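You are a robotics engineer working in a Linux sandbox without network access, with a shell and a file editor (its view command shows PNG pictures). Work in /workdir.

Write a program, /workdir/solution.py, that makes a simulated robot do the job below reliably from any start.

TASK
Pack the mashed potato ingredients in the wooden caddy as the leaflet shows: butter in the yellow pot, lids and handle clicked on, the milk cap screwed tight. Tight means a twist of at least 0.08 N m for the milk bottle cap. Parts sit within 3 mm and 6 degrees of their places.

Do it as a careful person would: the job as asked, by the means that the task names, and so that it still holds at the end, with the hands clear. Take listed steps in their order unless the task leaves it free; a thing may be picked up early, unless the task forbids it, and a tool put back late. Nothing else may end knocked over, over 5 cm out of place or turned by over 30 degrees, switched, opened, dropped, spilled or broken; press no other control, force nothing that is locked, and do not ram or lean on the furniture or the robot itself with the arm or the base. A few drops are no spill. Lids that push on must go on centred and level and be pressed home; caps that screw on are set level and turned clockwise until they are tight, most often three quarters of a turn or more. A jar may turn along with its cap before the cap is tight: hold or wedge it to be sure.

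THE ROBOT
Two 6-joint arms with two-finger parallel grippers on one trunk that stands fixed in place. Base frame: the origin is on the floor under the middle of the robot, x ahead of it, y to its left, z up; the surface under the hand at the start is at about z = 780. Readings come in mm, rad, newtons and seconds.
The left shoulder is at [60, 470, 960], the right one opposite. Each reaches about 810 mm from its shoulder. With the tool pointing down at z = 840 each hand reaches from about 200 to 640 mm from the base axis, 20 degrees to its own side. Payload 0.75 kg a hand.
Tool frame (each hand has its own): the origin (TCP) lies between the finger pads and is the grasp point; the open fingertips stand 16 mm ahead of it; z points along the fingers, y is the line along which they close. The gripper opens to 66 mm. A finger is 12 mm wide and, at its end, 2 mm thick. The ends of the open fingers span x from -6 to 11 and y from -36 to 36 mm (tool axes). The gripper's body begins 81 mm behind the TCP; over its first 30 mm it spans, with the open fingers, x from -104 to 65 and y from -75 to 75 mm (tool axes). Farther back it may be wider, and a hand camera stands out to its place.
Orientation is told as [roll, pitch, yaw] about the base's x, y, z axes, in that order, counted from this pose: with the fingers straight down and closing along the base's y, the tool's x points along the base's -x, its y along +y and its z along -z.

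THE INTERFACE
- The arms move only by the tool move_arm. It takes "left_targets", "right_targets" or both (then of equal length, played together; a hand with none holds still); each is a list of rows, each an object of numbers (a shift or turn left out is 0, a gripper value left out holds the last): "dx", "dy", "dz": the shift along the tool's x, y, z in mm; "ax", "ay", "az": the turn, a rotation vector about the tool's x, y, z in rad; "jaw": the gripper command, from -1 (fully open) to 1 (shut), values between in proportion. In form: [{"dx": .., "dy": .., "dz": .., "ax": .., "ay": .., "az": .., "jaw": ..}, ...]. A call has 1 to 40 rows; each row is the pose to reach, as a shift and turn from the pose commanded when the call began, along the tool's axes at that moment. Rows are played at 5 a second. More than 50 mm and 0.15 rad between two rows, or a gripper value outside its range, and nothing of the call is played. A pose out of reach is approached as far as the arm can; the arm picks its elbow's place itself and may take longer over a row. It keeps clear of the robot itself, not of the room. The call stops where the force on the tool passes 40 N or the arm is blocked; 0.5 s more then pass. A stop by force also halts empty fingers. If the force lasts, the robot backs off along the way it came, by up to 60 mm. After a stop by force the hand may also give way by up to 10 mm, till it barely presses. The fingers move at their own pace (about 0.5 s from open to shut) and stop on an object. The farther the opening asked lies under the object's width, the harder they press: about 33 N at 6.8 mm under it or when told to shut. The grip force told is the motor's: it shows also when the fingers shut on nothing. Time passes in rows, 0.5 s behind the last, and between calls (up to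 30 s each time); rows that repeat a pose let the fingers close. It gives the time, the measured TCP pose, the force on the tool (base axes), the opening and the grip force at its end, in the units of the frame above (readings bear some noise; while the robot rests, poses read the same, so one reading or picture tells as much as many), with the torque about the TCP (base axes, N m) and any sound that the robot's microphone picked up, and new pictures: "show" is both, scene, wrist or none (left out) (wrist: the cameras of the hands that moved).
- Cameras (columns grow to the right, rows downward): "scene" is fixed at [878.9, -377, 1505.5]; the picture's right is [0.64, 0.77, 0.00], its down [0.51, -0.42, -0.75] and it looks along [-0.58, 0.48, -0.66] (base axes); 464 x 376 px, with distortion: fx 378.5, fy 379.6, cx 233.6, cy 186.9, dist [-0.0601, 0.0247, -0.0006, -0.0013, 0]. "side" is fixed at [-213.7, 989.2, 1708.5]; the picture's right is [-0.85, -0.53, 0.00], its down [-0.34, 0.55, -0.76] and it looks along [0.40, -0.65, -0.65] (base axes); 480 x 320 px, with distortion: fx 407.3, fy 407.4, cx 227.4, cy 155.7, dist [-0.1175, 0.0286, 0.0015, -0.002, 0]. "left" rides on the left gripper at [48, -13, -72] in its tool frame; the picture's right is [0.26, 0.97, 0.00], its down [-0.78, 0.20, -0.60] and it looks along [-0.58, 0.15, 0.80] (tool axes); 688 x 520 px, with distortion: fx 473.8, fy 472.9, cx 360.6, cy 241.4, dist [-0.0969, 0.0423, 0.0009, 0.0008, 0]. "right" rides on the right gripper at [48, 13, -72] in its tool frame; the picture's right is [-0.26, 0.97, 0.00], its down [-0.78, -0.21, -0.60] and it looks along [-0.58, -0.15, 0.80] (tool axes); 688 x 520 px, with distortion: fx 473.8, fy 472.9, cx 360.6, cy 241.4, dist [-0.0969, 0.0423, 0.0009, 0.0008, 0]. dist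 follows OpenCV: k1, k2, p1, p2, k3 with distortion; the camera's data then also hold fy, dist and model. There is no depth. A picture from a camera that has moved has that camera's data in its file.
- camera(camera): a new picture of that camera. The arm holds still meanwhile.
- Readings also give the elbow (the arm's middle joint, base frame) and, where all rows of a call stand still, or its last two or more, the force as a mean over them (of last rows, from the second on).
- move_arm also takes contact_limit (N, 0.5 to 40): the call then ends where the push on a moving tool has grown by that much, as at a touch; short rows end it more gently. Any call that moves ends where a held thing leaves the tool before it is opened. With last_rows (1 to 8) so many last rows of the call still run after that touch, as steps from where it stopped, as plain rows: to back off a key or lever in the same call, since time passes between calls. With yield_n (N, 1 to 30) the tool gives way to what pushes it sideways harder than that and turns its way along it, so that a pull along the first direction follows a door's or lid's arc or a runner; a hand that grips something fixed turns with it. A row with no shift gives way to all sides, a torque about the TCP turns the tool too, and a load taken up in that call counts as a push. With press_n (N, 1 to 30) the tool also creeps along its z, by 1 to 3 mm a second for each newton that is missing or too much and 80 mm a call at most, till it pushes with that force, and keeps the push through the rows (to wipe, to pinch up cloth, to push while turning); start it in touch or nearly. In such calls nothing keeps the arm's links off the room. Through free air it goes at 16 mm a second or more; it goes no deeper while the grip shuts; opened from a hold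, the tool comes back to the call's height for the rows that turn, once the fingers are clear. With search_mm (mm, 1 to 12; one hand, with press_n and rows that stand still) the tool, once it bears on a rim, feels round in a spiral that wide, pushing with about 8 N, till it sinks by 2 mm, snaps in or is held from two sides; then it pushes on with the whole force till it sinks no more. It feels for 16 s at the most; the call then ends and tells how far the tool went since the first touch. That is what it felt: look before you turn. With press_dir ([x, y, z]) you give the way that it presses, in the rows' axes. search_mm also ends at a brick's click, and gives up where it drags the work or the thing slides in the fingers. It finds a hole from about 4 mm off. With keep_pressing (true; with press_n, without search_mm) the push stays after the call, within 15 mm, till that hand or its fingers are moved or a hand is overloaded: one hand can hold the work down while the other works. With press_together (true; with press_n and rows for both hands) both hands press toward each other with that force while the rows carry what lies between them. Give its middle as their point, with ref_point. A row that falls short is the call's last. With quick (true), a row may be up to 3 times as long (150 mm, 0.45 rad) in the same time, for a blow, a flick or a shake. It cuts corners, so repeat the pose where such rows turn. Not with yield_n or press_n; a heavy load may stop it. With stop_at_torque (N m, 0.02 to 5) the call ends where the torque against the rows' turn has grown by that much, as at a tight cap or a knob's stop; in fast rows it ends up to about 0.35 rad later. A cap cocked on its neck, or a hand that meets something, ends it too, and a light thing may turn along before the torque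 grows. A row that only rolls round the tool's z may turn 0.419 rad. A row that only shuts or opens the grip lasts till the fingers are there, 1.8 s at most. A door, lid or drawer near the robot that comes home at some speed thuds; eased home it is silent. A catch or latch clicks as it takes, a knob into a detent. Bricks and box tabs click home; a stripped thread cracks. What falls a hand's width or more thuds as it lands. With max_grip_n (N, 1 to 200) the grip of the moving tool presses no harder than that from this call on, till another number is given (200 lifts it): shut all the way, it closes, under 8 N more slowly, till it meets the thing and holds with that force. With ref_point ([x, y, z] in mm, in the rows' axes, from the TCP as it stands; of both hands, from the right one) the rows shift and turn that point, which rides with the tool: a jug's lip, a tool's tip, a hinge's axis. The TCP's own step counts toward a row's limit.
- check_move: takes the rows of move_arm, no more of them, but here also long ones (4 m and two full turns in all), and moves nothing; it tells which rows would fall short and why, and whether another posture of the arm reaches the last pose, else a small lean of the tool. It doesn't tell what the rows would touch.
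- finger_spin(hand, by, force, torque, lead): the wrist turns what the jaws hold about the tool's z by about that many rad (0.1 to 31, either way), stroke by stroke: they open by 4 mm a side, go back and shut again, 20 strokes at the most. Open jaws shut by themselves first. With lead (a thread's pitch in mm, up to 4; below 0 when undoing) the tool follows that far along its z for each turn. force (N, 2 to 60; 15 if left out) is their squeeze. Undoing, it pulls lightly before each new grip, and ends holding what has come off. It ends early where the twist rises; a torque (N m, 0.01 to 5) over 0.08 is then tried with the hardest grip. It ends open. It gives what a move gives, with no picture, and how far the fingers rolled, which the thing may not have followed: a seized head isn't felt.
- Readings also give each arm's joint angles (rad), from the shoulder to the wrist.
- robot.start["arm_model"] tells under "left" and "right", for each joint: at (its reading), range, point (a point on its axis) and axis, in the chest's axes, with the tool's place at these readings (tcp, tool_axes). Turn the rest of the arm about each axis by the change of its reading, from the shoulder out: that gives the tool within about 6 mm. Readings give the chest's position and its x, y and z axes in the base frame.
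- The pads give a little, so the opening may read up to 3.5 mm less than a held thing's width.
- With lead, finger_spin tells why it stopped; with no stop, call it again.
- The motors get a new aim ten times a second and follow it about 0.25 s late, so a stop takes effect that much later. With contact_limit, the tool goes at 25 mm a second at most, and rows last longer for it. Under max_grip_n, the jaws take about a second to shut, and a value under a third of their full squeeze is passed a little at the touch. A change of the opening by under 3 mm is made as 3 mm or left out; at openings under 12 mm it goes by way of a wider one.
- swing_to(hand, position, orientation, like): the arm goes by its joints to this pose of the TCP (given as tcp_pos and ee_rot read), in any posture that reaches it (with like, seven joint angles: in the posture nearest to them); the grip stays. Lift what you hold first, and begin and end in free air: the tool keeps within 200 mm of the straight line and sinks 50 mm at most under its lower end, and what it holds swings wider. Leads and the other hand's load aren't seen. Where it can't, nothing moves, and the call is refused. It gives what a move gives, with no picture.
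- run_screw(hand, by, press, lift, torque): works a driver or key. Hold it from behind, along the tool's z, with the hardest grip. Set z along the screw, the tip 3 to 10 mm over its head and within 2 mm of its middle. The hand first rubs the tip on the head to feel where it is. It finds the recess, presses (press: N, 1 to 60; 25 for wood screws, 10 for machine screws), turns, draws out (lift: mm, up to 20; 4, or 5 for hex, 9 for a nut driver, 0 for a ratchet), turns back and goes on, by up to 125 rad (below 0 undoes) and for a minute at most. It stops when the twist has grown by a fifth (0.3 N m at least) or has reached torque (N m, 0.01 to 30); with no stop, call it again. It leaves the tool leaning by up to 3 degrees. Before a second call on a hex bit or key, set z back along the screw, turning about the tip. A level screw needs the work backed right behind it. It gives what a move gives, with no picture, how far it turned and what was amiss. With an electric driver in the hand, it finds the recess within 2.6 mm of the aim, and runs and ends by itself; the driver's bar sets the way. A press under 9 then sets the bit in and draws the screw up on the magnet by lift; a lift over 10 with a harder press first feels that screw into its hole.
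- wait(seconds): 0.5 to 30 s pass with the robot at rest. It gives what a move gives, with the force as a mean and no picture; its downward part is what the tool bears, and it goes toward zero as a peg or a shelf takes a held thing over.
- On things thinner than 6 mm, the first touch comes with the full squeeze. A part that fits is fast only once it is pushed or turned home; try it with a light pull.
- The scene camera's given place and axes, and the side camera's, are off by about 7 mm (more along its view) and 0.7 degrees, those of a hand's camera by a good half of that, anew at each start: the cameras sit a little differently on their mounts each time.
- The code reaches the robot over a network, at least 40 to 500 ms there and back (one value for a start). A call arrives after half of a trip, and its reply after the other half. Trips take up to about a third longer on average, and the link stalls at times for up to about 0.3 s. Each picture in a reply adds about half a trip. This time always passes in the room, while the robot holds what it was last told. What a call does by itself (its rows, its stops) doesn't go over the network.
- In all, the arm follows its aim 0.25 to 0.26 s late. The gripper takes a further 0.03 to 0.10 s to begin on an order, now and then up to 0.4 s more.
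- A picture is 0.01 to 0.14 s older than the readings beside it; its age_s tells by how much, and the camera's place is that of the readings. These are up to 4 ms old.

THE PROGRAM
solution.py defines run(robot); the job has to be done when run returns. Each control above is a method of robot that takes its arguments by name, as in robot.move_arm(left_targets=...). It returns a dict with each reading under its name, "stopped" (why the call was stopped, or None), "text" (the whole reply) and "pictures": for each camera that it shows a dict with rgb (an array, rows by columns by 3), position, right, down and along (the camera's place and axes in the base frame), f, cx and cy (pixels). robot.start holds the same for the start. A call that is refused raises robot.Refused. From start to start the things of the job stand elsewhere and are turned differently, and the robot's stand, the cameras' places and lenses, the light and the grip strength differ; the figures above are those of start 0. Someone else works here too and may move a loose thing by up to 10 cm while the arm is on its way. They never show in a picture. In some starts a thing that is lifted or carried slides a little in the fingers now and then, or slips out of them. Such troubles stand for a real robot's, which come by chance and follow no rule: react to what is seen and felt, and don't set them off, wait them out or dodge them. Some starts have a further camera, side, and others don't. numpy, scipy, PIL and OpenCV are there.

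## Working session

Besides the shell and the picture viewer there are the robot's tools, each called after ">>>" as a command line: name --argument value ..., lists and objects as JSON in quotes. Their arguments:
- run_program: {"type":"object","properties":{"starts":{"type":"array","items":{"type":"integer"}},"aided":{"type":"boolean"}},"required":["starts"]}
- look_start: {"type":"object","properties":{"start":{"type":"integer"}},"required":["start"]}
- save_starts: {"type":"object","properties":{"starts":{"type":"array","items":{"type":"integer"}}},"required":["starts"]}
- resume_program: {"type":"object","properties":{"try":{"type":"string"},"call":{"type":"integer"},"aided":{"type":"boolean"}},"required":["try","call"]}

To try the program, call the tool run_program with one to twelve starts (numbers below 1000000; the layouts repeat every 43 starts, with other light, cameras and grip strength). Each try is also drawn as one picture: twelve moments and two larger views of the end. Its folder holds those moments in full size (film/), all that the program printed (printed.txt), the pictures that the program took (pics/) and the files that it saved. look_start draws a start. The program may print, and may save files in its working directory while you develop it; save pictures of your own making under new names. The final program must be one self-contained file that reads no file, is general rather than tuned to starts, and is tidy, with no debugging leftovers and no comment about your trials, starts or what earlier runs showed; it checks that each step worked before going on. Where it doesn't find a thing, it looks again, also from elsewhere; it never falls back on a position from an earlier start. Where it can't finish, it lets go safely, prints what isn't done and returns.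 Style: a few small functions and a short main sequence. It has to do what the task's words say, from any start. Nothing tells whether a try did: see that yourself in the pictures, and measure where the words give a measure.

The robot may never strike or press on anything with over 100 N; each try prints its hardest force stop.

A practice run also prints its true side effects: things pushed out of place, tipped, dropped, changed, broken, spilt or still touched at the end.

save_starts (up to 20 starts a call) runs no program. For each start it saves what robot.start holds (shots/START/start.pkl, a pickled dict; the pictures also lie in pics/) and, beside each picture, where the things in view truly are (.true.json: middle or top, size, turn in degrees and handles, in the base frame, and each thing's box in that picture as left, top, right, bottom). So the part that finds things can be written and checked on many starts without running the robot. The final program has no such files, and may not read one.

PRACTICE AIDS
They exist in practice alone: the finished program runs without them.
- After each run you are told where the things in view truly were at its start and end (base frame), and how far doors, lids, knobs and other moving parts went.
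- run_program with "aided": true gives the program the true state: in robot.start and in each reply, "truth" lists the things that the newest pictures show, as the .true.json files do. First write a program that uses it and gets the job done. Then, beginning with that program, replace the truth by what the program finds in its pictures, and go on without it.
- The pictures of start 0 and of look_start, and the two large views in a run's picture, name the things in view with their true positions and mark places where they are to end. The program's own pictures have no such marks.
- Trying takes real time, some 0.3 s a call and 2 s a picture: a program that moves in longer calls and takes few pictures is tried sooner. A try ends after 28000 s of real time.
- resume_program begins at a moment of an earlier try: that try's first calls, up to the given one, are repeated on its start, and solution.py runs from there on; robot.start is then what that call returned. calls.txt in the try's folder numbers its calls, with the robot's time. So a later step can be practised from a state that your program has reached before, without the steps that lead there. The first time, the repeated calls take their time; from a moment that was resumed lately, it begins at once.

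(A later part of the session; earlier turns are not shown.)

```bash
cd /workdir && cat src/e_find.py src/f_move.py src/g_survey.py
```

```text
# ---------------------------------------------------------------- finding the caddy

def climb(scores, start, doubt, rounds=7, tries=150, seed=0):
    """The pose near start that scores best, by sampling ever more narrowly from a Gaussian."""
    random, root = np.random.default_rng(seed), np.linalg.cholesky(doubt)
    middle, width = np.zeros(6), np.full(6, 1.3)
    for _ in range(rounds):
        draws = middle + width * random.normal(size=(tries, 6))
        costs = 0.002 * (draws ** 2).sum(1) - scores(start @ np.array([from_twist(root @ z) for z in draws]))
        elite = draws[np.argsort(costs)[:tries // 8]]
        middle, width = elite.mean(0), 0.7 * elite.std(0) + 0.3 * width
    return start @ from_twist(root @ middle)


def caddy_scores(view, poses):
    """How well each pose of the caddy puts red-brown inside its outline and pale wood around it."""
    clear = view.clear()
    red = (np.clip(view.tints[..., 0], 0.2, 0.6) - 0.4) * 5 * clear
    pale = np.clip(-6 * view.tints[..., 1], 0, 1) * np.maximum(-red, 0) - np.maximum(red, 0)
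    inner = np.vstack(frame((-76, 76), (-113, 113), WALL_TOP, 10) + frame((-45, 45), (-80, 80), WALL_TOP, 16))[:, :3]
    outer = np.vstack(frame((-86, 86), (-123, 123), 0, 10) + frame((-84, 84), (-121, 121), WALL_TOP, 10))[:, :3]
    body, scores = block((-81, 81), (-118, 118), (-1, WALL_TOP + 1)), []
    for T in inverse(view.pose) @ poses:
        around = outer[~body.hides(inverse(T)[:3, 3], outer)]
        scores.append(view.sample(red, apply(T, inner)).mean() + view.sample(pale, apply(T, around)).mean())
    return np.array(scores) / 2


def fit_mount(arm, views):
    """Finds how the camera sits on the hand from the fingers in its pictures."""
    for view in views:
        view.pose = arm.mount
    shape, doubt = finger_shape(views[0].gap), in_outer_frame(arm.mount, spread(3, 3, 5, 0.004, 0.004, 0.004))
    starts = [pose(arm.mount[:3, :3] @ by) for by in corners((-5, 0, 5), (-5, 0, 5), (-9, 0, 9))]
    fits = [Fit(shape, np.eye(4), doubt, views, (), (30, 4, 2, 1, 1), T, hidden=False, tries=300) for T in starts]
    best = max(fits, key=lambda fit: fit.quality)
    arm.mount = inverse(best.pose) @ arm.mount
    for view in views:
        view.mount, view.pose = arm.mount, arm.tool @ arm.mount
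    print('mount', arm.hand, '%.2f' % best.quality, fmt(arm.mount[:3, 3]))  # dev
    return best.quality > 0.6


def locate(arm, view, bodies, tries=1):
    """Corrects the view's pose by the edges of the caddy and board, and lets the arm learn from it."""
    doubt = arm.camera_doubt()
    fits = [Fit(SCENE, np.eye(4), doubt, [view], bodies, (3, 2, 1))]
    if np.trace(in_outer_frame(inverse(pose(view.pose[:3, 3] + 300 * view.pose[:3, 2])), doubt)[:3, :3]) > 12:
        for seed in range(tries):
            start = climb(partial(caddy_scores, view), np.eye(4), doubt, seed=seed)
            fits.append(Fit(SCENE, np.eye(4), doubt, [view], bodies, (10, 8, 6, 4, 3, 2, 1, 1), start))
    fit = max(fits, key=lambda fit: fit.quality)
    view.quality = fit.quality, fit.count, [round(f.quality, 2) for f in fits]  # dev
    if fit.quality < 0.56 or fit.count < 40:
        return False
    view.pose = inverse(fit.pose) @ view.pose
    arm.learn(view.pose, fit.knowledge)
    return True


def search_caddy(view, reach=1.0, lids=()):
    """The caddy's rough pose in the frame of the view's pose, sought over that share of the table, also by its lids."""
    def scores(poses):
        own, total = inverse(view.pose) @ poses, caddy_scores(view, poses)
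        for lid, point in product(lids, circle(20, 12, 3)[:, :3]):
            place = apply(lid.seat.place @ lid.place, point)
            total = total + view.sample(view.likeness(lid.colour), own[:, :3, :3] @ place + own[:, :3, 3]) / 12
        return total

    spots = product(np.arange(-208 * reach, 209 * reach, 16), np.arange(-256 * reach, 257 * reach, 16), (-0.2, 0, 0.2))
    poses = np.array([pose([x, y, 0], turn(yaw * Z)) for x, y, yaw in spots])
    return climb(scores, poses[scores(poses).argmax()], spread(8, 8, 3, 1e-4, 1e-4, 0.1), 4, 80)


def camera_pose(arm, target, distance, heading, dip):
    """The tool's pose at which the camera looks at target from that far, along a heading and so far below level."""
    along = turn(heading * Z) @ turn(dip * Y) @ X
    right = turn(heading * Z) @ Y
    camera = pose(target - distance * along, np.array([right, np.cross(along, right), along]).T)
    return camera @ pose(axes=turn(-0.13 * X)) @ inverse(arm.mount)


# ---------------------------------------------------------------- finding the parts

def marks(part):
    """Samples of a round part that faces the camera with its x: rows of point, normal and tangent, by colour."""
    found = {"edge": []}
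    for r0, z0, r1, z1, colour in part.paint:
        angles = np.arange(0, 6, np.pi / 3) if z0 == z1 else np.linspace(-0.9, 0.9, 4)
        for (r, z), angle in product(((r0, z0), (r1, z1)), angles):
            out = turn(angle * Z) @ X
            found.setdefault(colour, []).append([r * out + z * Z, unit((z1 - z0) * out + (r0 - r1) * Z), 0 * Z])
    for (r, z), angle in product(part.rims, np.arange(0, 6, np.pi / 6)):
        out, end = turn(angle * Z) @ X, float(z > part.height - 1) - float(z < 3)
        found["edge"].append([r * out + z * Z, out + end * Z, np.cross(Z, out)])
    radius, top = part.profile[1]
    for z, side in product(np.arange(6, top, 10), (1, -1)):
        found["edge"].append([[0, side * radius, z], X, Z])
    return {colour: np.array(rows, float) for colour, rows in found.items()}


def part_scores(part, views, poses):
    """How well the colours and edges in the views bear out each pose of a round part, from 0 to 1."""
    samples = marks(part)
    sums = {colour: np.zeros((2, len(poses))) for colour in samples}
    for view in views:
        own = (inverse(view.pose) @ poses).astype(np.float32)
        chosen = view.frames(own[:, :3, 3] + own[:, :3, 2] * part.height / 2)
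        feet, axes = own[chosen, :3, 3], own[chosen, :3, 2]
        across = unit(np.cross(feet, axes))
        R = np.stack([np.cross(across, axes), across, axes], axis=1)
        for colour, rows in samples.items():
            points, normals, tangents = (rows[:, k].astype(np.float32) @ R for k in range(3))
            points += feet[:, None]
            facing = (unit(points) * normals).sum(-1) < (0.25 * (colour == "edge") - 0.1)
            values, seen = view.evidence(colour, points, tangents)
            sums[colour][:, chosen] += (values * seen * facing).sum(1), (seen * facing).sum(1)
    means = [total / (count + 0.3 * len(samples[colour])) for colour, (total, count) in sums.items()]
    return np.sqrt(means[0] * np.prod(means[1:], axis=0) ** (1 / len(means[1:])))


def ground(points, margin=0):
    """The height of what lies under the points, with the board taken as wider by a margin."""
    x, y = points[..., 0], points[..., 1]
    on_board = (x > BOARD_X[0] - margin) & (x < BOARD_X[1] + margin) & (np.abs(y) < BOARD_Y[1] + margin)
    return np.where((np.abs(x) < 72) & (np.abs(y) < 109), FLOOR, np.where(on_board, 0, TABLE))


def rests(part, ys, lying):
    """Poses in which a round part can rest between two values of y: upright, astride the board's edge, or lying."""
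    radius, found = part.profile[0][0], []

    def add(axes, feet):
        poses = np.tile(pose(axes=axes), (len(feet), 1, 1))
        poses[:, :3, 3] = feet
        found.append(poses[(feet[:, 1] > min(ys)) & (feet[:, 1] < max(ys))])

    step = 7 if lying else 4
    spots = np.dstack(np.meshgrid(np.arange(-170, 200, step), np.arange(min(ys), max(ys), step), 0)).reshape(-1, 3)
    spots = spots + np.outer(ground(spots), Z)
    if lying:
        for heading in np.arange(0, 6.2, np.pi / 9):
            axes = turn(heading * Z) @ turn(np.pi / 2 * Y)
            add(axes, spots + radius * Z - axes[:, 2] * part.height / 2)
        return np.vstack(found)
    add(np.eye(3), spots)
    if part.closes and part.seat.packed:
        add(np.eye(3), part.home[:3, 3] + corners(range(-15, 16, 3), range(-15, 16, 3), (0, 4)))
    for edge, over in product(frame(BOARD_X, BOARD_Y, 0, 4), np.arange(-0.1 * radius, radius, 3)):
        along = edge[0, 3:]
        axes = turn(np.arcsin(min(-TABLE / (radius + over), 0.7)) * along)
        add(axes, edge[:, :3] + over * axes @ np.cross(along, Z))
    return np.vstack(found)


def refit(part, guess, views, bodies, sideways):
    """The best fit of a part's edges near a guess."""
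    widths = (6, 4, 2, 1) if sideways > 2 else (3, 2, 1)
    spins = np.arange(0, 1.5, 0.26) if isinstance(part, Cube) else [0]
    fits = [Fit(part.shape, guess @ pose(axes=turn(spin * Z)), part.rest_doubt(guess, sideways), views, bodies, widths)
            for spin in spins]
    return max(fits, key=lambda fit: fit.quality)


def best_rest(part, views, bodies, ys, lying):
    """The score and pose of the best place for a part in the views."""
    poses = rests(part, ys, lying)
    scores = np.concatenate([part_scores(part, views, poses[k:k + 8000]) for k in range(0, len(poses), 8000)])
    middles, found = poses[:, :3, 3] + poses[:, :3, 2] * part.height / 2, []
    for _ in range(20):
        k = scores.argmax()
        if clearance(apply(poses[k], part.dots[part.dots[:, 2] > 1]), bodies) > -4:
            T = climb(partial(part_scores, part, views), poses[k], part.rest_doubt(poses[k], 2), 3, 64)
            fit = refit(part, T, views, bodies, 2)
            misses = sum(np.linalg.norm(place - fit.pose[:3, 3]) < 12 for place in part.missed)
            found.append((np.sqrt(part_scores(part, views, fit.pose[None])[0] * fit.quality) - 0.06 * misses, fit.pose))
        scores[(np.linalg.norm(middles - middles[k], axis=1) < 15) & (poses[:, :3, 2] @ poses[k, :3, 2] > 0.97)] = 0
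        if len(found) == 4:
            break
    return max(found, key=first, default=(0, None))


# ---------------------------------------------------------------- moving about

class Bench:
    """The two arms and the parts, as far as they are known."""

    def __init__(self, robot):
        self.robot, (self.caddy, *self.parts) = robot, kit()
        self.arms = [Arm(robot, "left"), Arm(robot, "right")]
        self.arms[0].other, self.arms[1].other = self.arms[::-1]

    def things(self, *ignored):
        """The parts that lie about, as (shape, pose) pairs."""
        held = [arm.held for arm in self.arms]
        return [part.body for part in [self.caddy, *self.parts] if part.pose is not None and part not in (*ignored, *held)]

    def obstacles(self, *ignored):
        return [(BOARD, np.eye(4)), (ROOM, np.eye(4))] + self.things(*ignored)


def cheapest(options, surcharge):
    """Of sorted (cost, option) pairs, the one that costs least with its surcharge."""
    best = np.inf, None
    for cost, option in options:
        if cost >= best[0]:
            break
        best = min(best, (cost + surcharge(option), option), key=first)
    return best


def choices(options, surcharge, apart):
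    """The cheapest of (cost, posture) pairs one after another, each that far (rad) from those before it."""
    options = sorted(options, key=first)
    while (q := cheapest(options, surcharge)[1]) is not None:
        yield q
        options = [option for option in options if np.abs(option[1] - q).max() > apart]


def raised(arm, q, height):
    """A posture above q with the tool at that height, drawn in towards the shoulder as far as reach demands."""
    T = arm.true(q)
    inward = unit((arm.base[:3, 3] - T[:3, 3]) * [1, 1, 0])
    for pull in (0, 15, 35, 60, 100, 150):
        above = arm.angles(shifted(T, max(height - T[2, 3], 0) * Z + pull * inward))
        if arm.room(above) >= min(arm.room(q) - 0.01, 0.05):
            return above
    return q


def tilt_of(arm, q):
    """How far (rad) the held part is from upright in that posture."""
    return angle_between((arm.true(q) @ arm.grasp)[:3, 2], Z) if arm.held else 0


def upright(arm, q, most):
    """The posture near q, with the wrist where it is, in which the held part leans by no more than that."""
    if tilt_of(arm, q) <= most:
        return q
    wrist, axis = arm.forearm(q)[:3, 3], unit(np.cross((arm.true(q) @ arm.grasp)[:3, 2], Z))
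    return arm.angles(pose(wrist, turn(axis * (tilt_of(arm, q) - most))) @ pose(-wrist) @ arm.true(q))


def route(bench, arm, goal):
    """Postures that lead up, across and down to the goal at the least height that keeps well clear, or None."""
    bodies, ends = bench.obstacles() + arm.other.bodies, (arm.joints, goal)
    gaps = lambda dots: np.array([clearance(dots, [body], 25) for body in bodies])
    least = np.minimum(np.minimum(*(gaps(arm.dots(q)) for q in ends)) - 2, 8)
    level = partial(upright, arm, most=max(tilt_of(arm, q) for q in ends) + 0.04)

    def leg(a, b, margin):
        way = list(map(level, arm.arc(a, b))) if np.abs(a - b).max() > 1e-3 else []
        halfway = [(p + q) / 2 for p, q in zip([a] + way, way)] if np.min(margin) < 15 else []
        order = way[len(way) // 2:] + way[:len(way) // 2] + halfway
        return way if all((gaps(arm.dots(q)) > margin).all() for q in order) else None

    def exits(end):
        for change in np.random.default_rng(0).normal(0, 0.2, (120, 6)):
            q = raised(arm, level(end + change), 120)
            if arm.room(q) > 0 and gaps(arm.dots(q)).min() > 20 and leg(end, q, least) is not None:
                yield q

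    lifts = [[raised(arm, q, height) for q in ends] for height in (-100, 80, 105, 130, 160, 200, 260, 330)]
    odd_ways = ((least, detour, pair) for pair in zip(*map(exits, ends)) for detour in (0, 1))
    for margin, detour, (out, back) in chain(product((20, 10, least), (0, 1), lifts), odd_ways):
        stops = [out, *[arm.home] * detour, back]
        legs = [(a, b, margin) for a, b in zip(stops, stops[1:])] + [(arm.joints, out, least), (back, goal, least)]
        ways = list(takewhile(lambda way: way is not None, (leg(*leg_ends) for leg_ends in legs)))
        if len(ways) == len(legs):
            return (ways[-2] + sum(ways[:-2], []) + ways[-1])[:-1] + [goal]
    return None


def travel(bench, arm, goal):
    way = route(bench, arm, goal) if np.abs(goal - arm.joints).max() > 0.01 else []
    if way is None:
        raise Trouble(f"the {arm.hand} hand finds no free way")
    arm.follow(way)


def park(bench, arm):
    if np.abs(arm.home - arm.joints).max() > 0.1:
        travel(bench, arm, arm.home)


def aim(bench, arm, target, distance, heading, dip=1.1, sights=np.zeros((0, 3)), covers=()):
    """Brings the camera near a wanted view of the target, where it sees the sights; headings count to the other side."""
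    bodies, view = bench.obstacles() + arm.other.bodies, copy(arm.view)

    def surcharge(q):
        if arm.room(q) < 0.02 or clearance(arm.dots(q), bodies) < 15:
            return np.inf
        view.pose = arm.true(q) @ arm.mount
        hidden = (~view.sees(sights, [*covers, *arm.other.bodies])).sum() / max(len(sights), 1)
        return 5 * hidden + (45 - clearance(arm.dots(q), arm.other.bodies, 45)) / 20

    changes = product(np.arange(-1.6, 1.7, 0.2), np.arange(-0.5, 0.31, 0.1), (0.9, 1, 1.15, 1.3, 1.5))
    options = [(abs(swing) + 1.5 * abs(nod) + 3 * abs(scale - 1),
                arm.angles(camera_pose(arm, np.array(target), distance * scale, swing - arm.side * heading, dip + nod)))
               for swing, nod, scale in changes]
    for q in islice(choices(options, surcharge, 0.3), 4):
        with suppress(Trouble):
            return travel(bench, arm, q)
    raise Trouble(f"the {arm.hand} hand cannot look at {np.round(target)}")


def caddy_guesses(bench, view):
    """Ever wider sets of poses at which to look for the caddy."""
    here = levelled(bench.caddy.pose, 0)
    yield [here]
    yield [shifted(here, by) for by in corners((-10, 0, 10), (-10, 0, 10), [0])]
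    if np.linalg.norm((view.pose - here)[:3, 3]) > 250:
        lids = [part for part in bench.parts if part.packed and part.kind == "lid"]
        yield [levelled(search_caddy(view, reach, lids), 0) for reach in (0.15, 0.3, 0.5)]


def track(bench, view, covers=()):
    """Follows the caddy, which slides when it is touched, and with it all that is packed; tells whether it is seen."""
    dividers = [part for part in bench.parts if part.packed and part.kind == "divider"]
    shape = sum((part.shape.moved(part.place) for part in dividers), CADDY)
    doubt, bodies = spread(3, 3, 1.5, 0.005, 0.005, 0.02), [*bench.things(bench.caddy, *dividers), *covers]
    for guesses in caddy_guesses(bench, view):
        fit = max((Search(shape, T, doubt, [view], bodies) for T in guesses), key=lambda fit: fit.quality)
        note(view, 'track', bench.caddy, fit)  # dev
        if fit.quality > 0.55 and fit.count > 40:
            move_caddy(bench, fit.pose)
            return True
    return False


def move_caddy(bench, T):
    change, bench.caddy.pose = T @ inverse(bench.caddy.pose), T
    for part in bench.parts:
        if part.packed:
            part.pose = change @ part.pose


def look(arm):
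    """A new picture, with what the hands hide in it."""
    view = arm.snap()
    view.covers = arm.other.bodies
    return view


def find_caddy(bench, arm):
    """Finds the camera's mount and the caddy, from one view after another until one fits."""
    views = [arm.view]
    for distance, heading in ((470, 0.9), (400, 0.6), (430, 1.1), (380, 0.2), (450, 0.7), (350, 0.9)):
        aim(bench, arm, (0, 0, 0), distance, heading)
        views.append(arm.snap())
        arm.base = inverse(search_caddy(views[-1])) @ arm.base
        if len(views) > 2 and fit_mount(arm, views) and locate(arm, views[-1], [], 3):
            return
    raise Trouble(f"the {arm.hand} camera does not find the caddy")


# ---------------------------------------------------------------- surveying the table

CLOSE_UPS = [((40, -40), 200, 0.9), ((20, 0), 200, 0.0), ((0, -20), 200, 1.7)]
SURVEY = [((0, 0), 340, 0.0), ((0, 20), 330, 1.5), ((0, 190), 370, 0.7), ((10, 320), 390, 1.5), ((-10, 440), 370, 1.3),
          ((-40, 420), 380, 0.0), ((-30, 230), 380, 0.0), ((60, 380), 370, 0.6)]
EASIEST_FIRST = ["lid", "pot", "cube", "bottle", "cap", "shaker", "top"]


def survey(bench, arm, stops):
    """Pictures of the arm's own side of the table; they calibrate the arm as long as nothing is packed."""
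    park(bench, arm.other)
    arm.set_jaws(OPEN)
    views = []
    for (x, y), distance, heading in stops:
        with suppress(Trouble):
            aim(bench, arm, (x, arm.side * y, 0), distance, heading, 1.15 if distance > 250 else 0.95)
        views.append(look(arm))
        if not any(part.packed for part in bench.parts):
            locate(arm, views[-1], bench.things(bench.caddy))
        views[-1].balance([bench.caddy.body])
    return views


def seek(bench, part, views, ys, enough):
    """Takes the likeliest place for a part between two values of y as its pose, if it scores enough."""
    ignored = [part, part.seat] if part.closes and part.seat.packed else [part]
    for view in views:
        view.mask = view.clear(bench.things(bench.caddy, *ignored))
    bodies = bench.things(*ignored) + [(BOARD, np.eye(4))]
    score, T = best_rest(part, views, bodies, ys, False)
    if score < 0.6 and part.height > 40:
        score, T = max((score, T), best_rest(part, views, bodies, ys, True), key=first)
    print('    seek', part.name, '%.2f' % score, T is not None and fmt([*T[:3, 3], np.degrees(np.arccos(T[2, 2]))]))  # dev
    part.pose = T if score > enough else None
    return score > enough


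def find_parts(bench, arm):
    """Surveys one side of the table for the parts that belong there."""
    views = survey(bench, arm, SURVEY)
    lost = [part for part in bench.parts if part.pose is None and part.side == arm.side]
    for part in sorted(lost, key=lambda part: (EASIEST_FIRST.index(part.kind), part.name)):
        seek(bench, part, views, (-20 * arm.side, 540 * arm.side), 0.4)


def find_again(bench, part):
    """Looks for a round part about the place where it was last known to be, then on both sides of the table."""
    for x, y, _ in part.missed[-1:]:
        arm = bench.arms[int(y < 0)]
        views = survey(bench, arm, [((x, abs(y)), 340, heading) for heading in (0, 0.75, 1.5)])
        if seek(bench, part, views, (y - 140, y + 140), 0.52):
            return
    for arm in bench.arms[::part.side]:
        if seek(bench, part, survey(bench, arm, SURVEY), (-120 * arm.side, 600 * arm.side), 0.42):
            return
    del part.missed[:-1]
    raise Trouble(f"the {part.name} is not to be seen")
```

```bash
cd /workdir && cat src/h_grip.py src/i_carry.py
```

```text
# ---------------------------------------------------------------- choosing a grip

Carry = namedtuple("Carry", "cost arm grip start end")


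def reaches(arm, twins, grip, rise, turning=False):
    """Pairs of a cost and one of a part's twin poses at which the arm can hold it by this grip, cheapest first."""
    found = []
    for twin in twins:
        tool = twin @ grip
        q = arm.angles(tool)
        others = [shifted(tool, rise * Z)] + [twin @ pose(axes=turn(spin * Z)) @ grip for spin in (0.5, -0.5) * turning]
        room = arm.room(q) > 0 and min(arm.room(q), *(arm.room(arm.angles(T)) for T in others))
        if room > 0:
            found.append((2 * (1 + tool[2, 2]) + 0.1 * q[3] ** 2 + 0.04 * q[5] ** 2 + 10 * max(0.35 - room, 0) ** 2, twin))
    return sorted(found, key=first)


def crowding(arm, part, T, grip, gap, bodies):
    """A cost for how near the hand comes to other things when it takes or leaves the part at T."""
    tool, gap = T @ grip, round(min(gap, OPEN))
    tools = [tool, tool @ pose(-20 * Z), tool @ pose(-45 * Z), shifted(tool, 20 * Z)]
    blades = np.vstack([apply(T, finger_dots(gap)) for T in tools])
    if (blades[:, 2] - ground(blades, 3)).min() < -0.5:
        return np.inf
    q = arm.angles(tool)
    hand = np.vstack([apply(T, PALM_DOTS) for T in tools] + [apply(arm.forearm(q), FOREARM_DOTS)])
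    free = min(clearance(blades[blades[:, 2] > ground(blades) + 7], bodies, 7), arm.leeway(q, gap) / 2,
               clearance(hand, bodies + [(part.shape, T)], 20) / 2 - 2)
    failures = sum(strides(tool, failed, 20, 0.2) < 1 for failed in part.failed_grips)
    return 1.5 / free - 1.5 / 7 + failures if free > 0.5 else np.inf


def stance(bench, arm, part, start, end):
    """The cheapest way for an arm to carry a part between two poses; to stand one up, it may take it nearer the foot."""
    bodies = bench.obstacles(part, part.seat if part.kind == "cube" else None)
    options, best = [], Carry(np.inf, arm, None, start, end)
    starts = [(strain, spins(start @ lean, part.spin_steps[0])) for strain, lean in part.leans]
    shares = (0, 0.3, 0.6) if start[2, 2] < 0.3 and not part.seated(end) else [0]
    grips = [(cost + 2 * share, pose(-share * part.hold * Z) @ grip) for cost, grip in part.grips() for share in shares]
    for (cost, grip), (strain, twins) in product(grips, starts):
        picks = reaches(arm, twins, grip, 25)
        drops = picks and reaches(arm, spins(end, part.spin_steps[1]), grip, part.depth + 15, part.kind == "cap")
        if drops:
            options.append((cost + strain + picks[0][0] + drops[0][0], cost + strain, grip, picks, drops))
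    for _, cost, grip, picks, drops in takewhile(lambda option: option[0] < best.cost, sorted(options, key=first)):
        pick = cheapest(picks, lambda T: crowding(arm, part, T, grip, part.width + 14, bodies))
        if cost + pick[0] + drops[0][0] < best.cost:
            drop = cheapest(drops, lambda T: crowding(arm, part, T, grip, part.width + part.opening, bodies))
            best = min(best, Carry(cost + pick[0] + drop[0], arm, grip, pick[1], drop[1]), key=first)
    return best


def best_stance(bench, part, start, end):
    return min((stance(bench, arm, part, start, end) for arm in bench.arms), key=first)


def stretch(bench, *poses):
    """How far beyond its easy reach the better placed arm has to go for all these poses."""
    return max(min(max(np.linalg.norm((T - arm.base)[:2, 3]) for T in poses) for arm in bench.arms) - 560, 0)


def stations(bench, part, start, end, lying=False):
    """Free places on the board where a part can be put down on its way between two poses, the handiest first."""
    axes = [turn(spin * Z) for spin in (np.arange(4) * np.pi / 4 if part.kind == "divider" else [0])]
    if lying:
        axes = [turn(heading * Z) @ turn(-np.pi / 2 * Y) for heading in (0.7, -0.7)]
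    bodies, found = bench.obstacles(part), []
    for x, y, R in product(range(-102, 160, 20), range(-400, 401, 25), axes):
        dots = apply(pose([x, y, 0], R), part.dots)
        if (ground(dots) == 0).all() and clearance(dots * [1, 1, 0] + 20 * Z, bodies, 19) > 13:
            found.append(pose([x, y, lying * part.width / 2], R))
    way = lambda A, B: np.hypot(stretch(bench, A, B), np.linalg.norm((A - B)[:2, 3]) / 6) ** 2
    return sorted(found, key=lambda T: way(start, T) + way(T, end))


def plan(bench, part):
    """The next carry: straight to the part's place if that is handy, else to a station; tells which of the two."""
    direct = best_stance(bench, part, part.pose, part.goal)
    if direct.cost < 2.5 or part.kind == "handle":
        return direct, True
    relays = [(direct.cost - 1, direct, True)]
    for k, station in enumerate(stations(bench, part, part.pose, part.goal)[:60]):
        carry = best_stance(bench, part, part.pose, station)
        if carry.cost < min(relays, key=first)[0]:
            relays.append((carry.cost + best_stance(bench, part, station, part.goal).cost, carry, False))
        if min(relays, key=first)[0] < 1.5 + k / 10:
            break
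    if min(relays, key=first)[0] == np.inf and part.pose[2, 2] < 0.3:
        turns = [best_stance(bench, part, part.pose, T) for T in stations(bench, part, part.pose, part.goal, True)[:12]]
        relays += [(carry.cost, carry, False) for carry in turns]
    return min(relays, key=first)[1:]


# ---------------------------------------------------------------- taking and leaving parts

def hovers(bench, arm, part, grip):
    """Postures over the part from which the open hand's camera sees it well."""
    bodies, lead = bench.obstacles(), part.height - part.hold + 28
    options = [(abs(x) / 40 + abs(y) / 30 + abs(z) / 20, arm.angles(part.pose @ grip @ pose([15 + x, y, z - lead])))
               for x, y, z in corners((0, -15, 15, -30), (0, -20, 20), (0, -20, 12))]
    return choices(options, lambda q: 0 if arm.room(q) > 0 and clearance(arm.dots(q), bodies) > 4 else np.inf, 0.06)


def spot(bench, part, view):
    """Measures the pose of a resting part in a view; tells whether it is there."""
    if part.packed:
        part.pose = part.home @ pose((inverse(part.home) @ part.pose)[:3, 3] * [1, 1, 0])
    doubt = part.rest_doubt(part.pose, 3)
    doubt[2, 2] = 0.1 if part.packed else doubt[2, 2] + 2.25

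    def search(guess):
        fit = Search(part.shape, guess, doubt, [view], bench.obstacles(part))
        agreement = np.exp(-np.sum((fit.pose - part.pose)[:2, 3] ** 2) / 32)
        expected = 0.15 * agreement - 0.1 * part.packed * (1 - agreement)
        return fit.quality * part.credit(view, fit.pose) + expected - 3 / max(fit.count - 10, 1), fit

    merit, fit = search(part.pose)
    if merit < 0.7:
        merit, fit = max([(merit, fit), *map(search, part.pose @ part.strays)], key=first)
    note(view, 'spot', part, fit)  # dev
    if merit > 0.51:
        part.pose = fit.pose
    return merit > 0.51


def approaches(bench, part, carry):
    """Measures a part from close by and brings the open fingers to it; yields the pose in which they are to hold it."""
    arm, lean = carry.arm, inverse(part.pose) @ carry.start
    park(bench, arm.other)
    arm.set_jaws(OPEN)
    for q in islice(hovers(bench, arm, part, lean @ carry.grip), 2) if carry.cost < np.inf else ():
        travel(bench, arm, q)
        view = look(arm)
        part.failed_grips.append(carry.start @ carry.grip)
        if (not part.packed or track(bench, view)) and spot(bench, part, view):
            tool = part.pose @ lean @ carry.grip
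            before = tool @ pose(-(part.height - part.hold + 12) * Z)
            arm.reach(before, gap=part.width + 14)
            arm.trim(before, 1.5)
            arm.reach(tool, 2.5)
            arm.trim(tool, 1.2)
            tell('grip', to_twist(inverse(tool) @ arm.tool), arm)  # dev
            yield part.pose @ lean
    if isinstance(part, Round) and not part.packed:
        part.lose(part.pose)
    raise Trouble(f"the {part.name} is not where it was, or out of reach")


def fills(arm, part):
    """Whether the fingers stand as they do on this part."""
    return part.width - 2.5 - 0.12 * part.width < arm.gap < part.width + 2.5


def take(bench, part, carry):
    """Grips a part; gives the arm that holds it."""
    arm, grip = carry.arm, carry.grip
    for T in approaches(bench, part, carry):
        arm.set_jaws(0, max_grip_n=part.squeeze)
        if fills(arm, part):
            part.failed_grips.pop()
            grasp = inverse(arm.tool) @ T
            centre = apply(grasp, apply(grip, PAD))
            square = np.cross(grasp[:3, :3] @ grip[:3, 1], Y) * (not isinstance(part, (Round, Handle)) or part.kind == "cube")
            arm.held, arm.grasp, arm.heard = part, pose(centre * [1, 0, 1], turn(square)) @ pose(-centre) @ grasp, ""
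            return arm
        withdraw(arm, part)
        part.missed.append(part.pose[:3, 3])


def drag(bench, part):
    """Draws a flat part out from beside the robot's stand, where the fingers cannot get round it, with their tips."""
    arm, bodies = bench.arms[int(part.pose[1, 3] < 0)], bench.obstacles(part)
    grip = grip_pose((part.height + 14) * Z, 0, -0.2)
    twins = reaches(arm, spins(part.pose, np.pi / 12), grip, 25)
    cost, start = cheapest(twins, lambda T: crowding(arm, part, T, grip, OPEN, bodies))
    T = next(approaches(bench, part, Carry(cost, arm, grip, part.pose if start is None else start, None)))
    way = max((40 * turn(heading * Z) @ X for heading in (0, 0.4, -0.4, 0.8, -0.8)),
              key=lambda way: clearance(apply(T, part.dots) + way + 8 * Z, bodies, 7))
    arm.set_jaws(10)
    arm.reach(shifted(arm.tool, -(8 + len(part.missed)) * Z), 2)
    arm.bear(arm.straight(shifted(arm.tool, way), 3), -8 * Z)
    tell('dragged', to_twist(inverse(T @ grip) @ arm.tool), arm)  # dev
    arm.reach(shifted(arm.tool, 25 * Z))
    part.pose = shifted(T, way)


def withdraw(arm, part):
    arm.set_jaws(part.width + part.opening)
    arm.reach(arm.tool @ pose(-(part.height - part.hold + 20) * Z), 4)
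    arm.set_jaws(OPEN)


def release(arm):
    part, arm.held = arm.held, None
    part.pose = arm.tool @ arm.grasp
    withdraw(arm, part)


def lift_to(bench, arm, end):
    """Lifts the held part clear and carries it to above a pose."""
    part = arm.held
    arm.reach(shifted(arm.tool, (20 if isinstance(part, Round) else 32) * Z), 4)
    travel(bench, arm, arm.angles(shifted(end, (part.depth + 15) * Z) @ inverse(arm.grasp)))


def set_down(arm, end):
    bring(arm, end, 8, 2.5)
    bring(arm, end, 0, step=2)
    arm.bear([arm.joints], -2 * Z)
    part = arm.held
    release(arm)
    part.pose = end


def watch(bench, arm, views):
    """Measures in views of the hand at rest how the part sits in it, and where its seat is; tells whether it could."""
    part, guess, fits = arm.held, arm.tool @ arm.grasp, []
    for view in views:
        if not track(bench, view, [(part.shape, guess)]):
            return False
        view.pose = inverse(bench.caddy.pose) @ view.pose
    for view in views:
        view.pose = bench.caddy.pose @ view.pose
    slip = spread(1.5, 0.5 if view is arm.view else 1, 2, 0.015, 0.04, 0.012)
    doubt = in_outer_frame(inverse(arm.grasp) @ pose(PAD), slip)
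    for scale, reach, swing in [(1, 6, 0), (2, 10, 0), (4, 14, 0)] + [(3, 8, swing) for swing in part.swings]:
        start = arm.tool @ pose(PAD, turn(swing * Y)) @ pose(-PAD) @ arm.grasp
        fit = Search(part.shape, start, doubt * scale ** 2 + part.play, views, bench.things(), reach)
        for v in views: note(v, 'held' if v is view else None, part, fit, guess)  # dev
        fits += [(fit.quality - 0.01 * scale - 0.08 * abs(swing) ** 0.5, fit.pose)] * int(fit.found)
        if fit.found and fit.quality > 0.7:
            break
    if fits:
        arm.grasp = inverse(arm.tool) @ max(fits, key=first)[1]
    view.covers.append((part.shape, arm.tool @ arm.grasp))
    return bool(fits) and (part.seat is bench.caddy or spot(bench, part.seat, view))


def vantages(bench, arm):
    """Postures near the present one from which the hand's camera sees the caddy and the seat past the held part."""
    part, view, bodies = arm.held, copy(arm.view), bench.obstacles() + arm.other.bodies
    view.fingers = finger_shape(arm.gap)

    def surcharge(q):
        if arm.room(q) < 0 or clearance(arm.dots(q), bodies) < min(clearance(arm.dots(arm.joints), bodies), 8):
            return np.inf
        view.pose, covers = arm.true(q) @ arm.mount, [(part.shape, arm.true(q) @ arm.grasp)]
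        counts = [len(view.shown(*thing.body, bench.things(thing) + covers)) for thing in (bench.caddy, part.seat)]
        return 3 * np.maximum(1 - np.divide(counts, (100, 55)), 0).sum()

    shifts = corners(range(-75, 76, 25), range(-75, 76, 25), (0, 25, 60))
    return choices([(np.linalg.norm(by) / 100, arm.angles(shifted(arm.tool, by))) for by in shifts], surcharge, 0.08)


def sight(bench, arm):
    """Measures the held part and its place with the hand's own camera; gives the place, turned as the part is."""
    start = arm.joints
    for q in islice(vantages(bench, arm), 3):
        travel(bench, arm, q)
        if watch(bench, arm, [look(arm)]):
            if tilt_of(arm, q) > 0.3:
                raise Trouble(f"the {arm.held.name} has swung in the fingers")
            travel(bench, arm, start)
            return facing(arm, arm.held.goal)
    raise Trouble(f"the {arm.held.name} or its place is not to be seen")


def facing(arm, place):
    """That place, upright and turned as the held part is."""
    return pose(place[:3, 3], levelled(arm.tool @ arm.grasp, 0)[:3, :3])


def bring(arm, goal, height, tolerance=np.inf, step=4):
    """Brings the held part to that height above a goal."""
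    tool = shifted(goal, height * Z) @ inverse(arm.grasp)
    arm.reach(tool, step)
    arm.trim(tool, tolerance, tries=5 * (tolerance < np.inf))
    at('at %.0f' % height, arm, goal)  # dev


def rub(arm, place, start, end, wander):
    """Lowers the held part slowly while it wanders, so that it drops into the opening it meets."""
    tool = lambda numbers: place(*numbers) @ inverse(arm.grasp)
    arm.reach(tool(start), 3)
    arm.trim(tool(start), 1.5, 60, 2)
    arm.play([arm.angles(tool(numbers)) for numbers in start + SHARES * np.subtract(end, start) + wander])
```

```bash
cd /workdir && cat src/j_fit.py src/k_pack.py
```

```text
# ---------------------------------------------------------------- fitting parts

SHARES = np.linspace(0, 1, 36)[1:, None]
SWAY = (0.4 + 0.6 * SHARES) * np.sin(7 * np.pi * SHARES)
SPIRAL = SHARES * np.c_[np.cos(8 * np.pi * SHARES), np.sin(8 * np.pi * SHARES)]


def askew(part, along, first_across, first_height, second_across, second_height):
    """A long part's pose in its goal's frame, from a shift along it and the places of its two ends."""
    ends = np.array([[along, first_across, first_height], [along, second_across, second_height]])
    _, yaw, pitch = (ends[0] - ends[1]) / (2 * part.half)
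    return pose(ends.mean(0), turn([0, -pitch, yaw]))


def divider_move(part, first_end, second_end):
    """Start, end and wander of a divider's next rub, by its ends' heights: the crossing, each end in turn, then down."""
    now = (0, 0, first_end, 0, second_end)
    if not part.slots[0] and first_end + second_end > 68:
        return (0, 0, 41, 0, 41), (0, 0, 29, 0, 29), SWAY * (2, 5, 0, 5, 0)
    if first_end > 21:
        return np.minimum(now, (-2.5, 0, 27, 0, 32)), (2.5, 0, 17, 0, 28), SWAY * (0, 7, 0, 0, 0)
    if second_end > 21:
        return (2.5, 0, 18, 0, min(second_end + 2, 29)), (4, 0, 16, 0, 13), SWAY * (0, 2, 0, 8, 0)
    return now, (0, 0, -5, 0, -5), SWAY * (0, 2, 0, 2, 0)


def handle_move(part, first_end, second_end):
    """The same for the handle: one leg after the other, then down."""
    now = (0, 0, first_end, 0, second_end)
    if first_end > 19:
        return (-1, 0, 26, 0, 34), (-1, 0, 14, 0, 27), 4 * SPIRAL @ np.eye(2, 5)
    if second_end > 19:
        return now, (0, 0, 12, 0, 11), SWAY * (0, 0, 0, 8, 0)
    return now, (0, 0, 0, 0, 0), SWAY * (0, 1, 0, 1, 0)


def observe(bench, eye, part, headings):
    """Views of a long part above its place, taken by the free hand's camera along these headings."""
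    sights = apply(part.goal, corners(np.linspace(-part.half, part.half, 6), [0], np.linspace(28, part.height + 25, 4)))
    for heading in headings:
        aim(bench, eye, sights.mean(0) - 25 * Z, 230 + part.height, heading, 0.8, sights)
        yield look(eye)


def ends_of(arm, part):
    """The goal of a held long part and its ends' misses; the first end is the lower one, or the one nearer the arm."""
    tip = lambda T: apply(T, part.half * X)
    held = min(spins(arm.tool @ arm.grasp, np.pi), key=lambda T: 30 * tip(T)[2] + np.linalg.norm(tip(T) - arm.base[:3, 3]))
    arm.grasp = inverse(arm.tool) @ held
    goal = max(spins(part.goal, np.pi), key=lambda T: T[:3, 0] @ held[:3, 0])
    ends = corners((part.half, -part.half), [0], [16])
    return goal, apply(inverse(goal) @ held, ends) - ends


def put_back(bench, arm):
    """Draws the caddy back, by the part that sits in it, to where it stood at first."""
    drift = levelled(bench.caddy.pose, 0)
    if strides(np.eye(4), drift, 7, 0.05) > 1:
        arm.reach(inverse(drift) @ arm.tool, 2)
        move_caddy(bench, np.eye(4))
        watch(bench, arm, [look(arm.other)])


def slot_in(bench, arm, part, move, slack):
    """Works a long part into its place, while the other hand watches its ends; lifts it where it sticks."""
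    upward, lowest, stuck, headings = arm.grasp[:3, 2], np.inf, 0, np.array([0.3, 1.3])
    for attempt in range(24):
        headings = headings[::-1]
        if not watch(bench, arm, list(observe(bench, arm.other, part, headings))):
            headings = np.array([0.3, 1.3]) + 0.5 * np.cos(2 * attempt)
            continue
        goal, ends = ends_of(arm, part)
        heights, astray = ends[:, 2], ((np.abs(ends[:, :2]).max(1) > 6) & (ends[:, 2] < 18)).any()
        stuck, lowest = (stuck + 1) * (heights.sum() > lowest - 3), min(lowest, heights.sum())
        print('   ends', np.round(ends[0], 1), np.round(ends[1], 1))  # dev
        if heights.max() < slack + 1.5 * stuck and not astray:
            return
        if angle_between(upward, arm.grasp[:3, 2]) > 0.3:
            break
        if stuck > 2 or astray:
            arm.reach(shifted(arm.tool, (part.depth + 6 - heights.min()) * Z), 3)
            lowest = np.inf
        else:
            rub(arm, lambda *numbers: goal @ askew(part, *numbers), *move(part, *heights))
    raise Trouble(f"the {part.name} does not go in")


def fit_divider(bench, arm, part):
    slot_in(bench, arm, part, divider_move, 3)
    put_back(bench, arm)


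def fingertip_pose(arm, point):
    """A pose near the tool's with both fingertips on a point at one height; the flank of a finger would get caught."""
    def cost(T):
        return 10 * max(abs(T[2, 1]), 0.1) + strides(arm.tool, T, np.inf, 1) - 50 * min(arm.room(arm.angles(T)), 0)

    return min((pose(point, T[:3, :3]) @ pose(-TIP) for T in spins(arm.tool, np.pi / 24)), key=cost)


def push_home(bench, arm, part):
    """Presses the held part till it snaps: in the grip, then, harder than the grip can hold, with the fingertips."""
    with suppress(Trouble):
        arm.press([force for force in (8, 14, 19, 23, 27, 31) if force * np.sqrt(1 - arm.tool[2, 1] ** 2) < 20])
    if "snap" in arm.heard:
        return
    release(arm)
    if isinstance(part, Round) and track(bench, view := look(arm)):
        spot(bench, part, view)
    tips = fingertip_pose(arm, [*apply(part.pose, part.height * Z)[:2], part.goal[2, 3] + part.height + 2])
    above = shifted(tips, 18 * Z)
    travel(bench, arm, arm.angles(above))
    arm.trim(above, 1.5)
    arm.set_jaws(5)
    with suppress(Trouble):
        arm.reach(tips, 2)
        arm.press((20, 26, 31, 36, 42))
    arm.reach(shifted(tips, 25 * Z))
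    arm.set_jaws(OPEN)
    if "snap" not in arm.heard:
        raise Trouble(f"the {part.name} does not snap home")


def fit_handle(bench, arm, part):
    slot_in(bench, arm, part, handle_move, 7)
    park(bench, arm.other)
    push_home(bench, arm, part)


def fit_lid(bench, arm, part):
    goal = sight(bench, arm)
    bring(arm, goal, 11, 0.8)
    bring(arm, goal, 0, step=2.5)
    push_home(bench, arm, part)


def fit_pot(bench, arm, part):
    bring(arm, sight(bench, arm), part.depth + 8, 2.5)


def fit_butter(bench, arm, part):
    goal = sight(bench, arm)
    fingers = apply(inverse(arm.grasp), finger_shape(part.width + part.opening).dots(2))
    lowest = part.seat.height - part.place[2, 3] - fingers[np.hypot(*fingers[:, :2].T) > 18.5, 2].min()
    bring(arm, goal, part.depth + 8, 1)
    bring(arm, goal, min(lowest, 25), 1.5, 2.5)


def settle(bench, arm, rest):
    """Rubs the held part into its ring or over its neck, till it rests at that height above its goal."""
    for radius in (1.5, 3, 2, 4, 3):
        goal = shifted(sight(bench, arm), rest * Z)
        bring(arm, goal, 14, 1)
        rub(arm, lambda *by: shifted(goal, by), (0, 0, 11), (0, 0, 3), radius * SPIRAL @ np.eye(2, 3))
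        bring(arm, goal, -1)
        if (arm.tool @ arm.grasp - goal)[2, 3] < 5:
            return goal
        bring(arm, goal, 22)
    raise Trouble(f"the {arm.held.name} does not settle")


def fit_shaker(bench, arm, part):
    fit_pot(bench, arm, part)
    bring(arm, facing(arm, part.goal), 17)
    settle(bench, arm, 0)


def sweep(bench, arm, place):
    """The postures before and after a place, clockwise, through which the hand can turn what it holds there."""
    bodies = bench.obstacles(arm.held.seat) + arm.other.bodies
    free = lambda q: arm.room(q) > -0.03 and clearance(arm.dots(q), bodies) > 5
    posture = lambda spin: arm.angles(place @ pose(axes=turn(spin * Z)) @ inverse(arm.grasp))
    back, on = (list(takewhile(free, map(posture, side * np.arange(0.05, 1.3, 0.1)))) for side in (1, -1))
    return back[::-1], on


def fit_cap(bench, arm, part):
    """Turns the cap on in strokes, with the bottle pressed down and wedged in a corner, till the twist is high thrice."""
    if not part.seated(arm.tool @ arm.grasp):
        goal = settle(bench, arm, 3)
        arm.bear([arm.joints] + sweep(bench, arm, goal)[1], -6 * Z)
    corner = facing(arm, part.seat.goal @ shifted(part.place, (-10, 10, 1)))
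    bring(arm, corner, 1)
    stroke, turns, tight = sum(sweep(bench, arm, corner), []), 0, 0
    while tight < 3 or turns < 1.8:
        if turns > 4.5 or len(stroke) < 5:
            raise Trouble("the cap does not get tight")
        arm.set_jaws(part.width + 10)
        arm.play([q for q in stroke[::-1] if q[5] < arm.joints[5]] + stroke[:1])
        arm.trim(arm.true(stroke[0]), 1.5)
        arm.set_jaws(0)
        if not fills(arm, part):
            raise Trouble("the cap has come off")
        twist = arm.bear(stroke, (-2.5, 2.5, -13 if turns < 2.2 else -18))
        turns, tight = turns + 0.1 * len(stroke) / (2 * np.pi), tight + (twist > 0.125)
        print('    stroke', len(stroke), 'turns %.2f twist %.2f' % (turns, twist), arm.gap, arm.heard)  # dev


FITS = {"divider": fit_divider, "pot": fit_pot, "cube": fit_butter, "lid": fit_lid, "bottle": fit_pot, "cap": fit_cap,
        "shaker": fit_shaker, "top": fit_lid, "handle": fit_handle}


# ---------------------------------------------------------------- packing

TOLERANCES = {"pot": 4, "lid": 2, "bottle": 4, "cap": 2}


def leave(arm, part):
    """Lets go of a part; a loose one is first stood, with what it is fastened to, in the middle of its cell."""
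    if part.kind in TOLERANCES:
        bring(arm, facing(arm, part.home), 1.5, 0.8)
    release(arm)


def deliver(bench, part):
    """Carries a part to its place, or to a station on the way."""
    if part.pose is None:
        find_again(bench, part)
    if part.closes and part.pose[2, 3] < 3 and best_stance(bench, part, part.pose, part.pose).cost == np.inf:
        drag(bench, part)
    carry, direct = plan(bench, part)
    print(part.name, carry.arm.hand, direct, 'cost %.2f' % carry.cost, carry.grip is not None and 'tilt %.0f' % np.degrees(np.arccos(-carry.grip[2, 2])), 't%.0f' % carry.arm.reply['time'], 'call', bench.robot.n + bench.robot.n0)  # dev
    arm = take(bench, part, carry)
    if not (direct and part.kind == "cap" and part.seated(part.pose)):
        lift_to(bench, arm, carry.end)
    if not direct:
        return set_down(arm, carry.end)
    FITS[part.kind](bench, arm, part)
    part.packed = True
    if arm.held:
        leave(arm, part)
    part.pose = levelled(part.pose, part.goal[2, 3]) if isinstance(part, Round) else part.goal


def close_views(bench, part):
    """Views of a packed part: from a hand that is near it already, then from several sides."""
    top = apply(part.pose, circle(part.width / 2, part.height, 8)[:, :3])
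    for arm in bench.arms:
        if np.linalg.norm((arm.tool - part.pose)[:3, 3]) < 100:
            yield look(arm)
    for side, heading in product((part.side, -part.side), (0.8, 0)):
        arm = bench.arms[side < 0]
        with suppress(Trouble):
            park(bench, arm.other)
            aim(bench, arm, top.mean(0), 210, heading, 1.2, top, bench.things(part, part.seat))
        yield look(arm)


def buttered(view, pot):
    """Whether butter shows in the pot's mouth."""
    points = apply(pot.pose, corners(range(-10, 11, 4), range(-10, 11, 4), [41]))
    points = points[view.sees(points, [(POT_WALL, pot.pose)])]
    return view.sample(view.likeness("shaded butter"), apply(inverse(view.pose), points)).sum() > 2 + 0.2 * len(points)


def offset(bench, part):
    """How far a packed part is seen to stand from its place; the butter only has to be in its pot."""
    for view in filter(partial(track, bench), close_views(bench, part)):
        if part.kind == "cube":
            print('    buttered', buttered(view, part.seat)); truth(bench, part); truth(bench, part.seat)  # dev
            if spot(bench, part.seat, view) and buttered(view, part.seat):
                return 0
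        elif spot(bench, part, view):
            if part.seat is not bench.caddy:
                part.seat.pose = part.pose @ inverse(part.place)
            print('    off', part.name, fmt((part.pose - part.home)[:3, 3])); truth(bench, part)  # dev
            return np.linalg.norm((part.pose - part.home)[:2, 3])
    part.lose(part.pose)
    raise Trouble(f"the {part.name} is not seen in its place")


def let_go(bench, arm):
    """Frees a hand after a mishap: what it still holds is left at its place, or else stood on the board."""
    part, grip, here = arm.held, inverse(arm.grasp), arm.tool @ arm.grasp
    if not fills(arm, part):
        arm.held = None
        if part.kind == "cube" and np.linalg.norm((here - part.goal)[:2, 3]) < 30:
            part.pose, part.packed = part.goal, True
        elif isinstance(part, Round):
            part.lose(here)
        return
    if part.seated(here):
        return release(arm)
    ends = [part.pose] if part.kind == "handle" else stations(bench, part, here, here)
    bodies = bench.obstacles()
    for end in (T for station in ends for T in spins(station, part.spin_steps[1])):
        if reaches(arm, [end], grip, part.depth + 15) and crowding(arm, part, end, grip, part.width + 14, bodies) < 1:
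            lift_to(bench, arm, end)
            return set_down(arm, end)
    raise Trouble(f"there is no place to put the {part.name} down")


def free_hands(bench):
    for arm in bench.arms:
        if arm.held:
            let_go(bench, arm)


def recover(bench, arm):
    """Frees the hands after a mishap and sees where the caddy stands."""
    with suppress(Trouble):
        free_hands(bench)
        track(bench, *survey(bench, arm, [(bench.caddy.pose[:2, 3] * [1, arm.side], 340, 0.7)]))


def pack(bench, part, allowance=0.0):
    """Works on a part till it is seen to sit in its place, and clears up after each mishap."""
    for attempt in range(12):
        tolerance = TOLERANCES.get(part.kind, 8) + allowance + 0.1 * attempt
        try:
            free_hands(bench)
            if not part.packed:
                deliver(bench, part)
            elif not isinstance(part, Round) or offset(bench, part) < tolerance:
                return
            else:
                leave(take(bench, part, best_stance(bench, part, part.pose, part.pose)), part)
        except Trouble as trouble:
            print("Trying again:", trouble)
            recover(bench, bench.arms[part.side < 0])
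    raise Trouble(f"the {part.name} does not come to sit in its place")


def get_ready(bench):
    for arm in bench.arms:
        arm.follow(arm.arc(arm.joints, arm.home))
    for arm in bench.arms:
        find_caddy(bench, arm)
        find_parts(bench, arm)
        park(bench, arm)
    for arm in bench.arms[::-1]:
        survey(bench, arm, CLOSE_UPS)


def finish(bench):
    with suppress(Trouble):
        free_hands(bench)
    for arm in bench.arms:
        with suppress(Trouble):
            park(bench, arm)


def run(robot):
    bench = Bench(robot)
    *contents, handle = bench.parts
    closures = [part for part in contents if part.closes]
    try:
        get_ready(bench)
        for part in contents + closures + [handle]:
            pack(bench, part)
        for part in closures:
            pack(bench, part, 0.5)
        print("The caddy is packed.")
    except Trouble as trouble:
        print(f"Given up: {trouble}. Still to pack: {[part.name for part in bench.parts if not part.packed]}")
    finish(bench)
```

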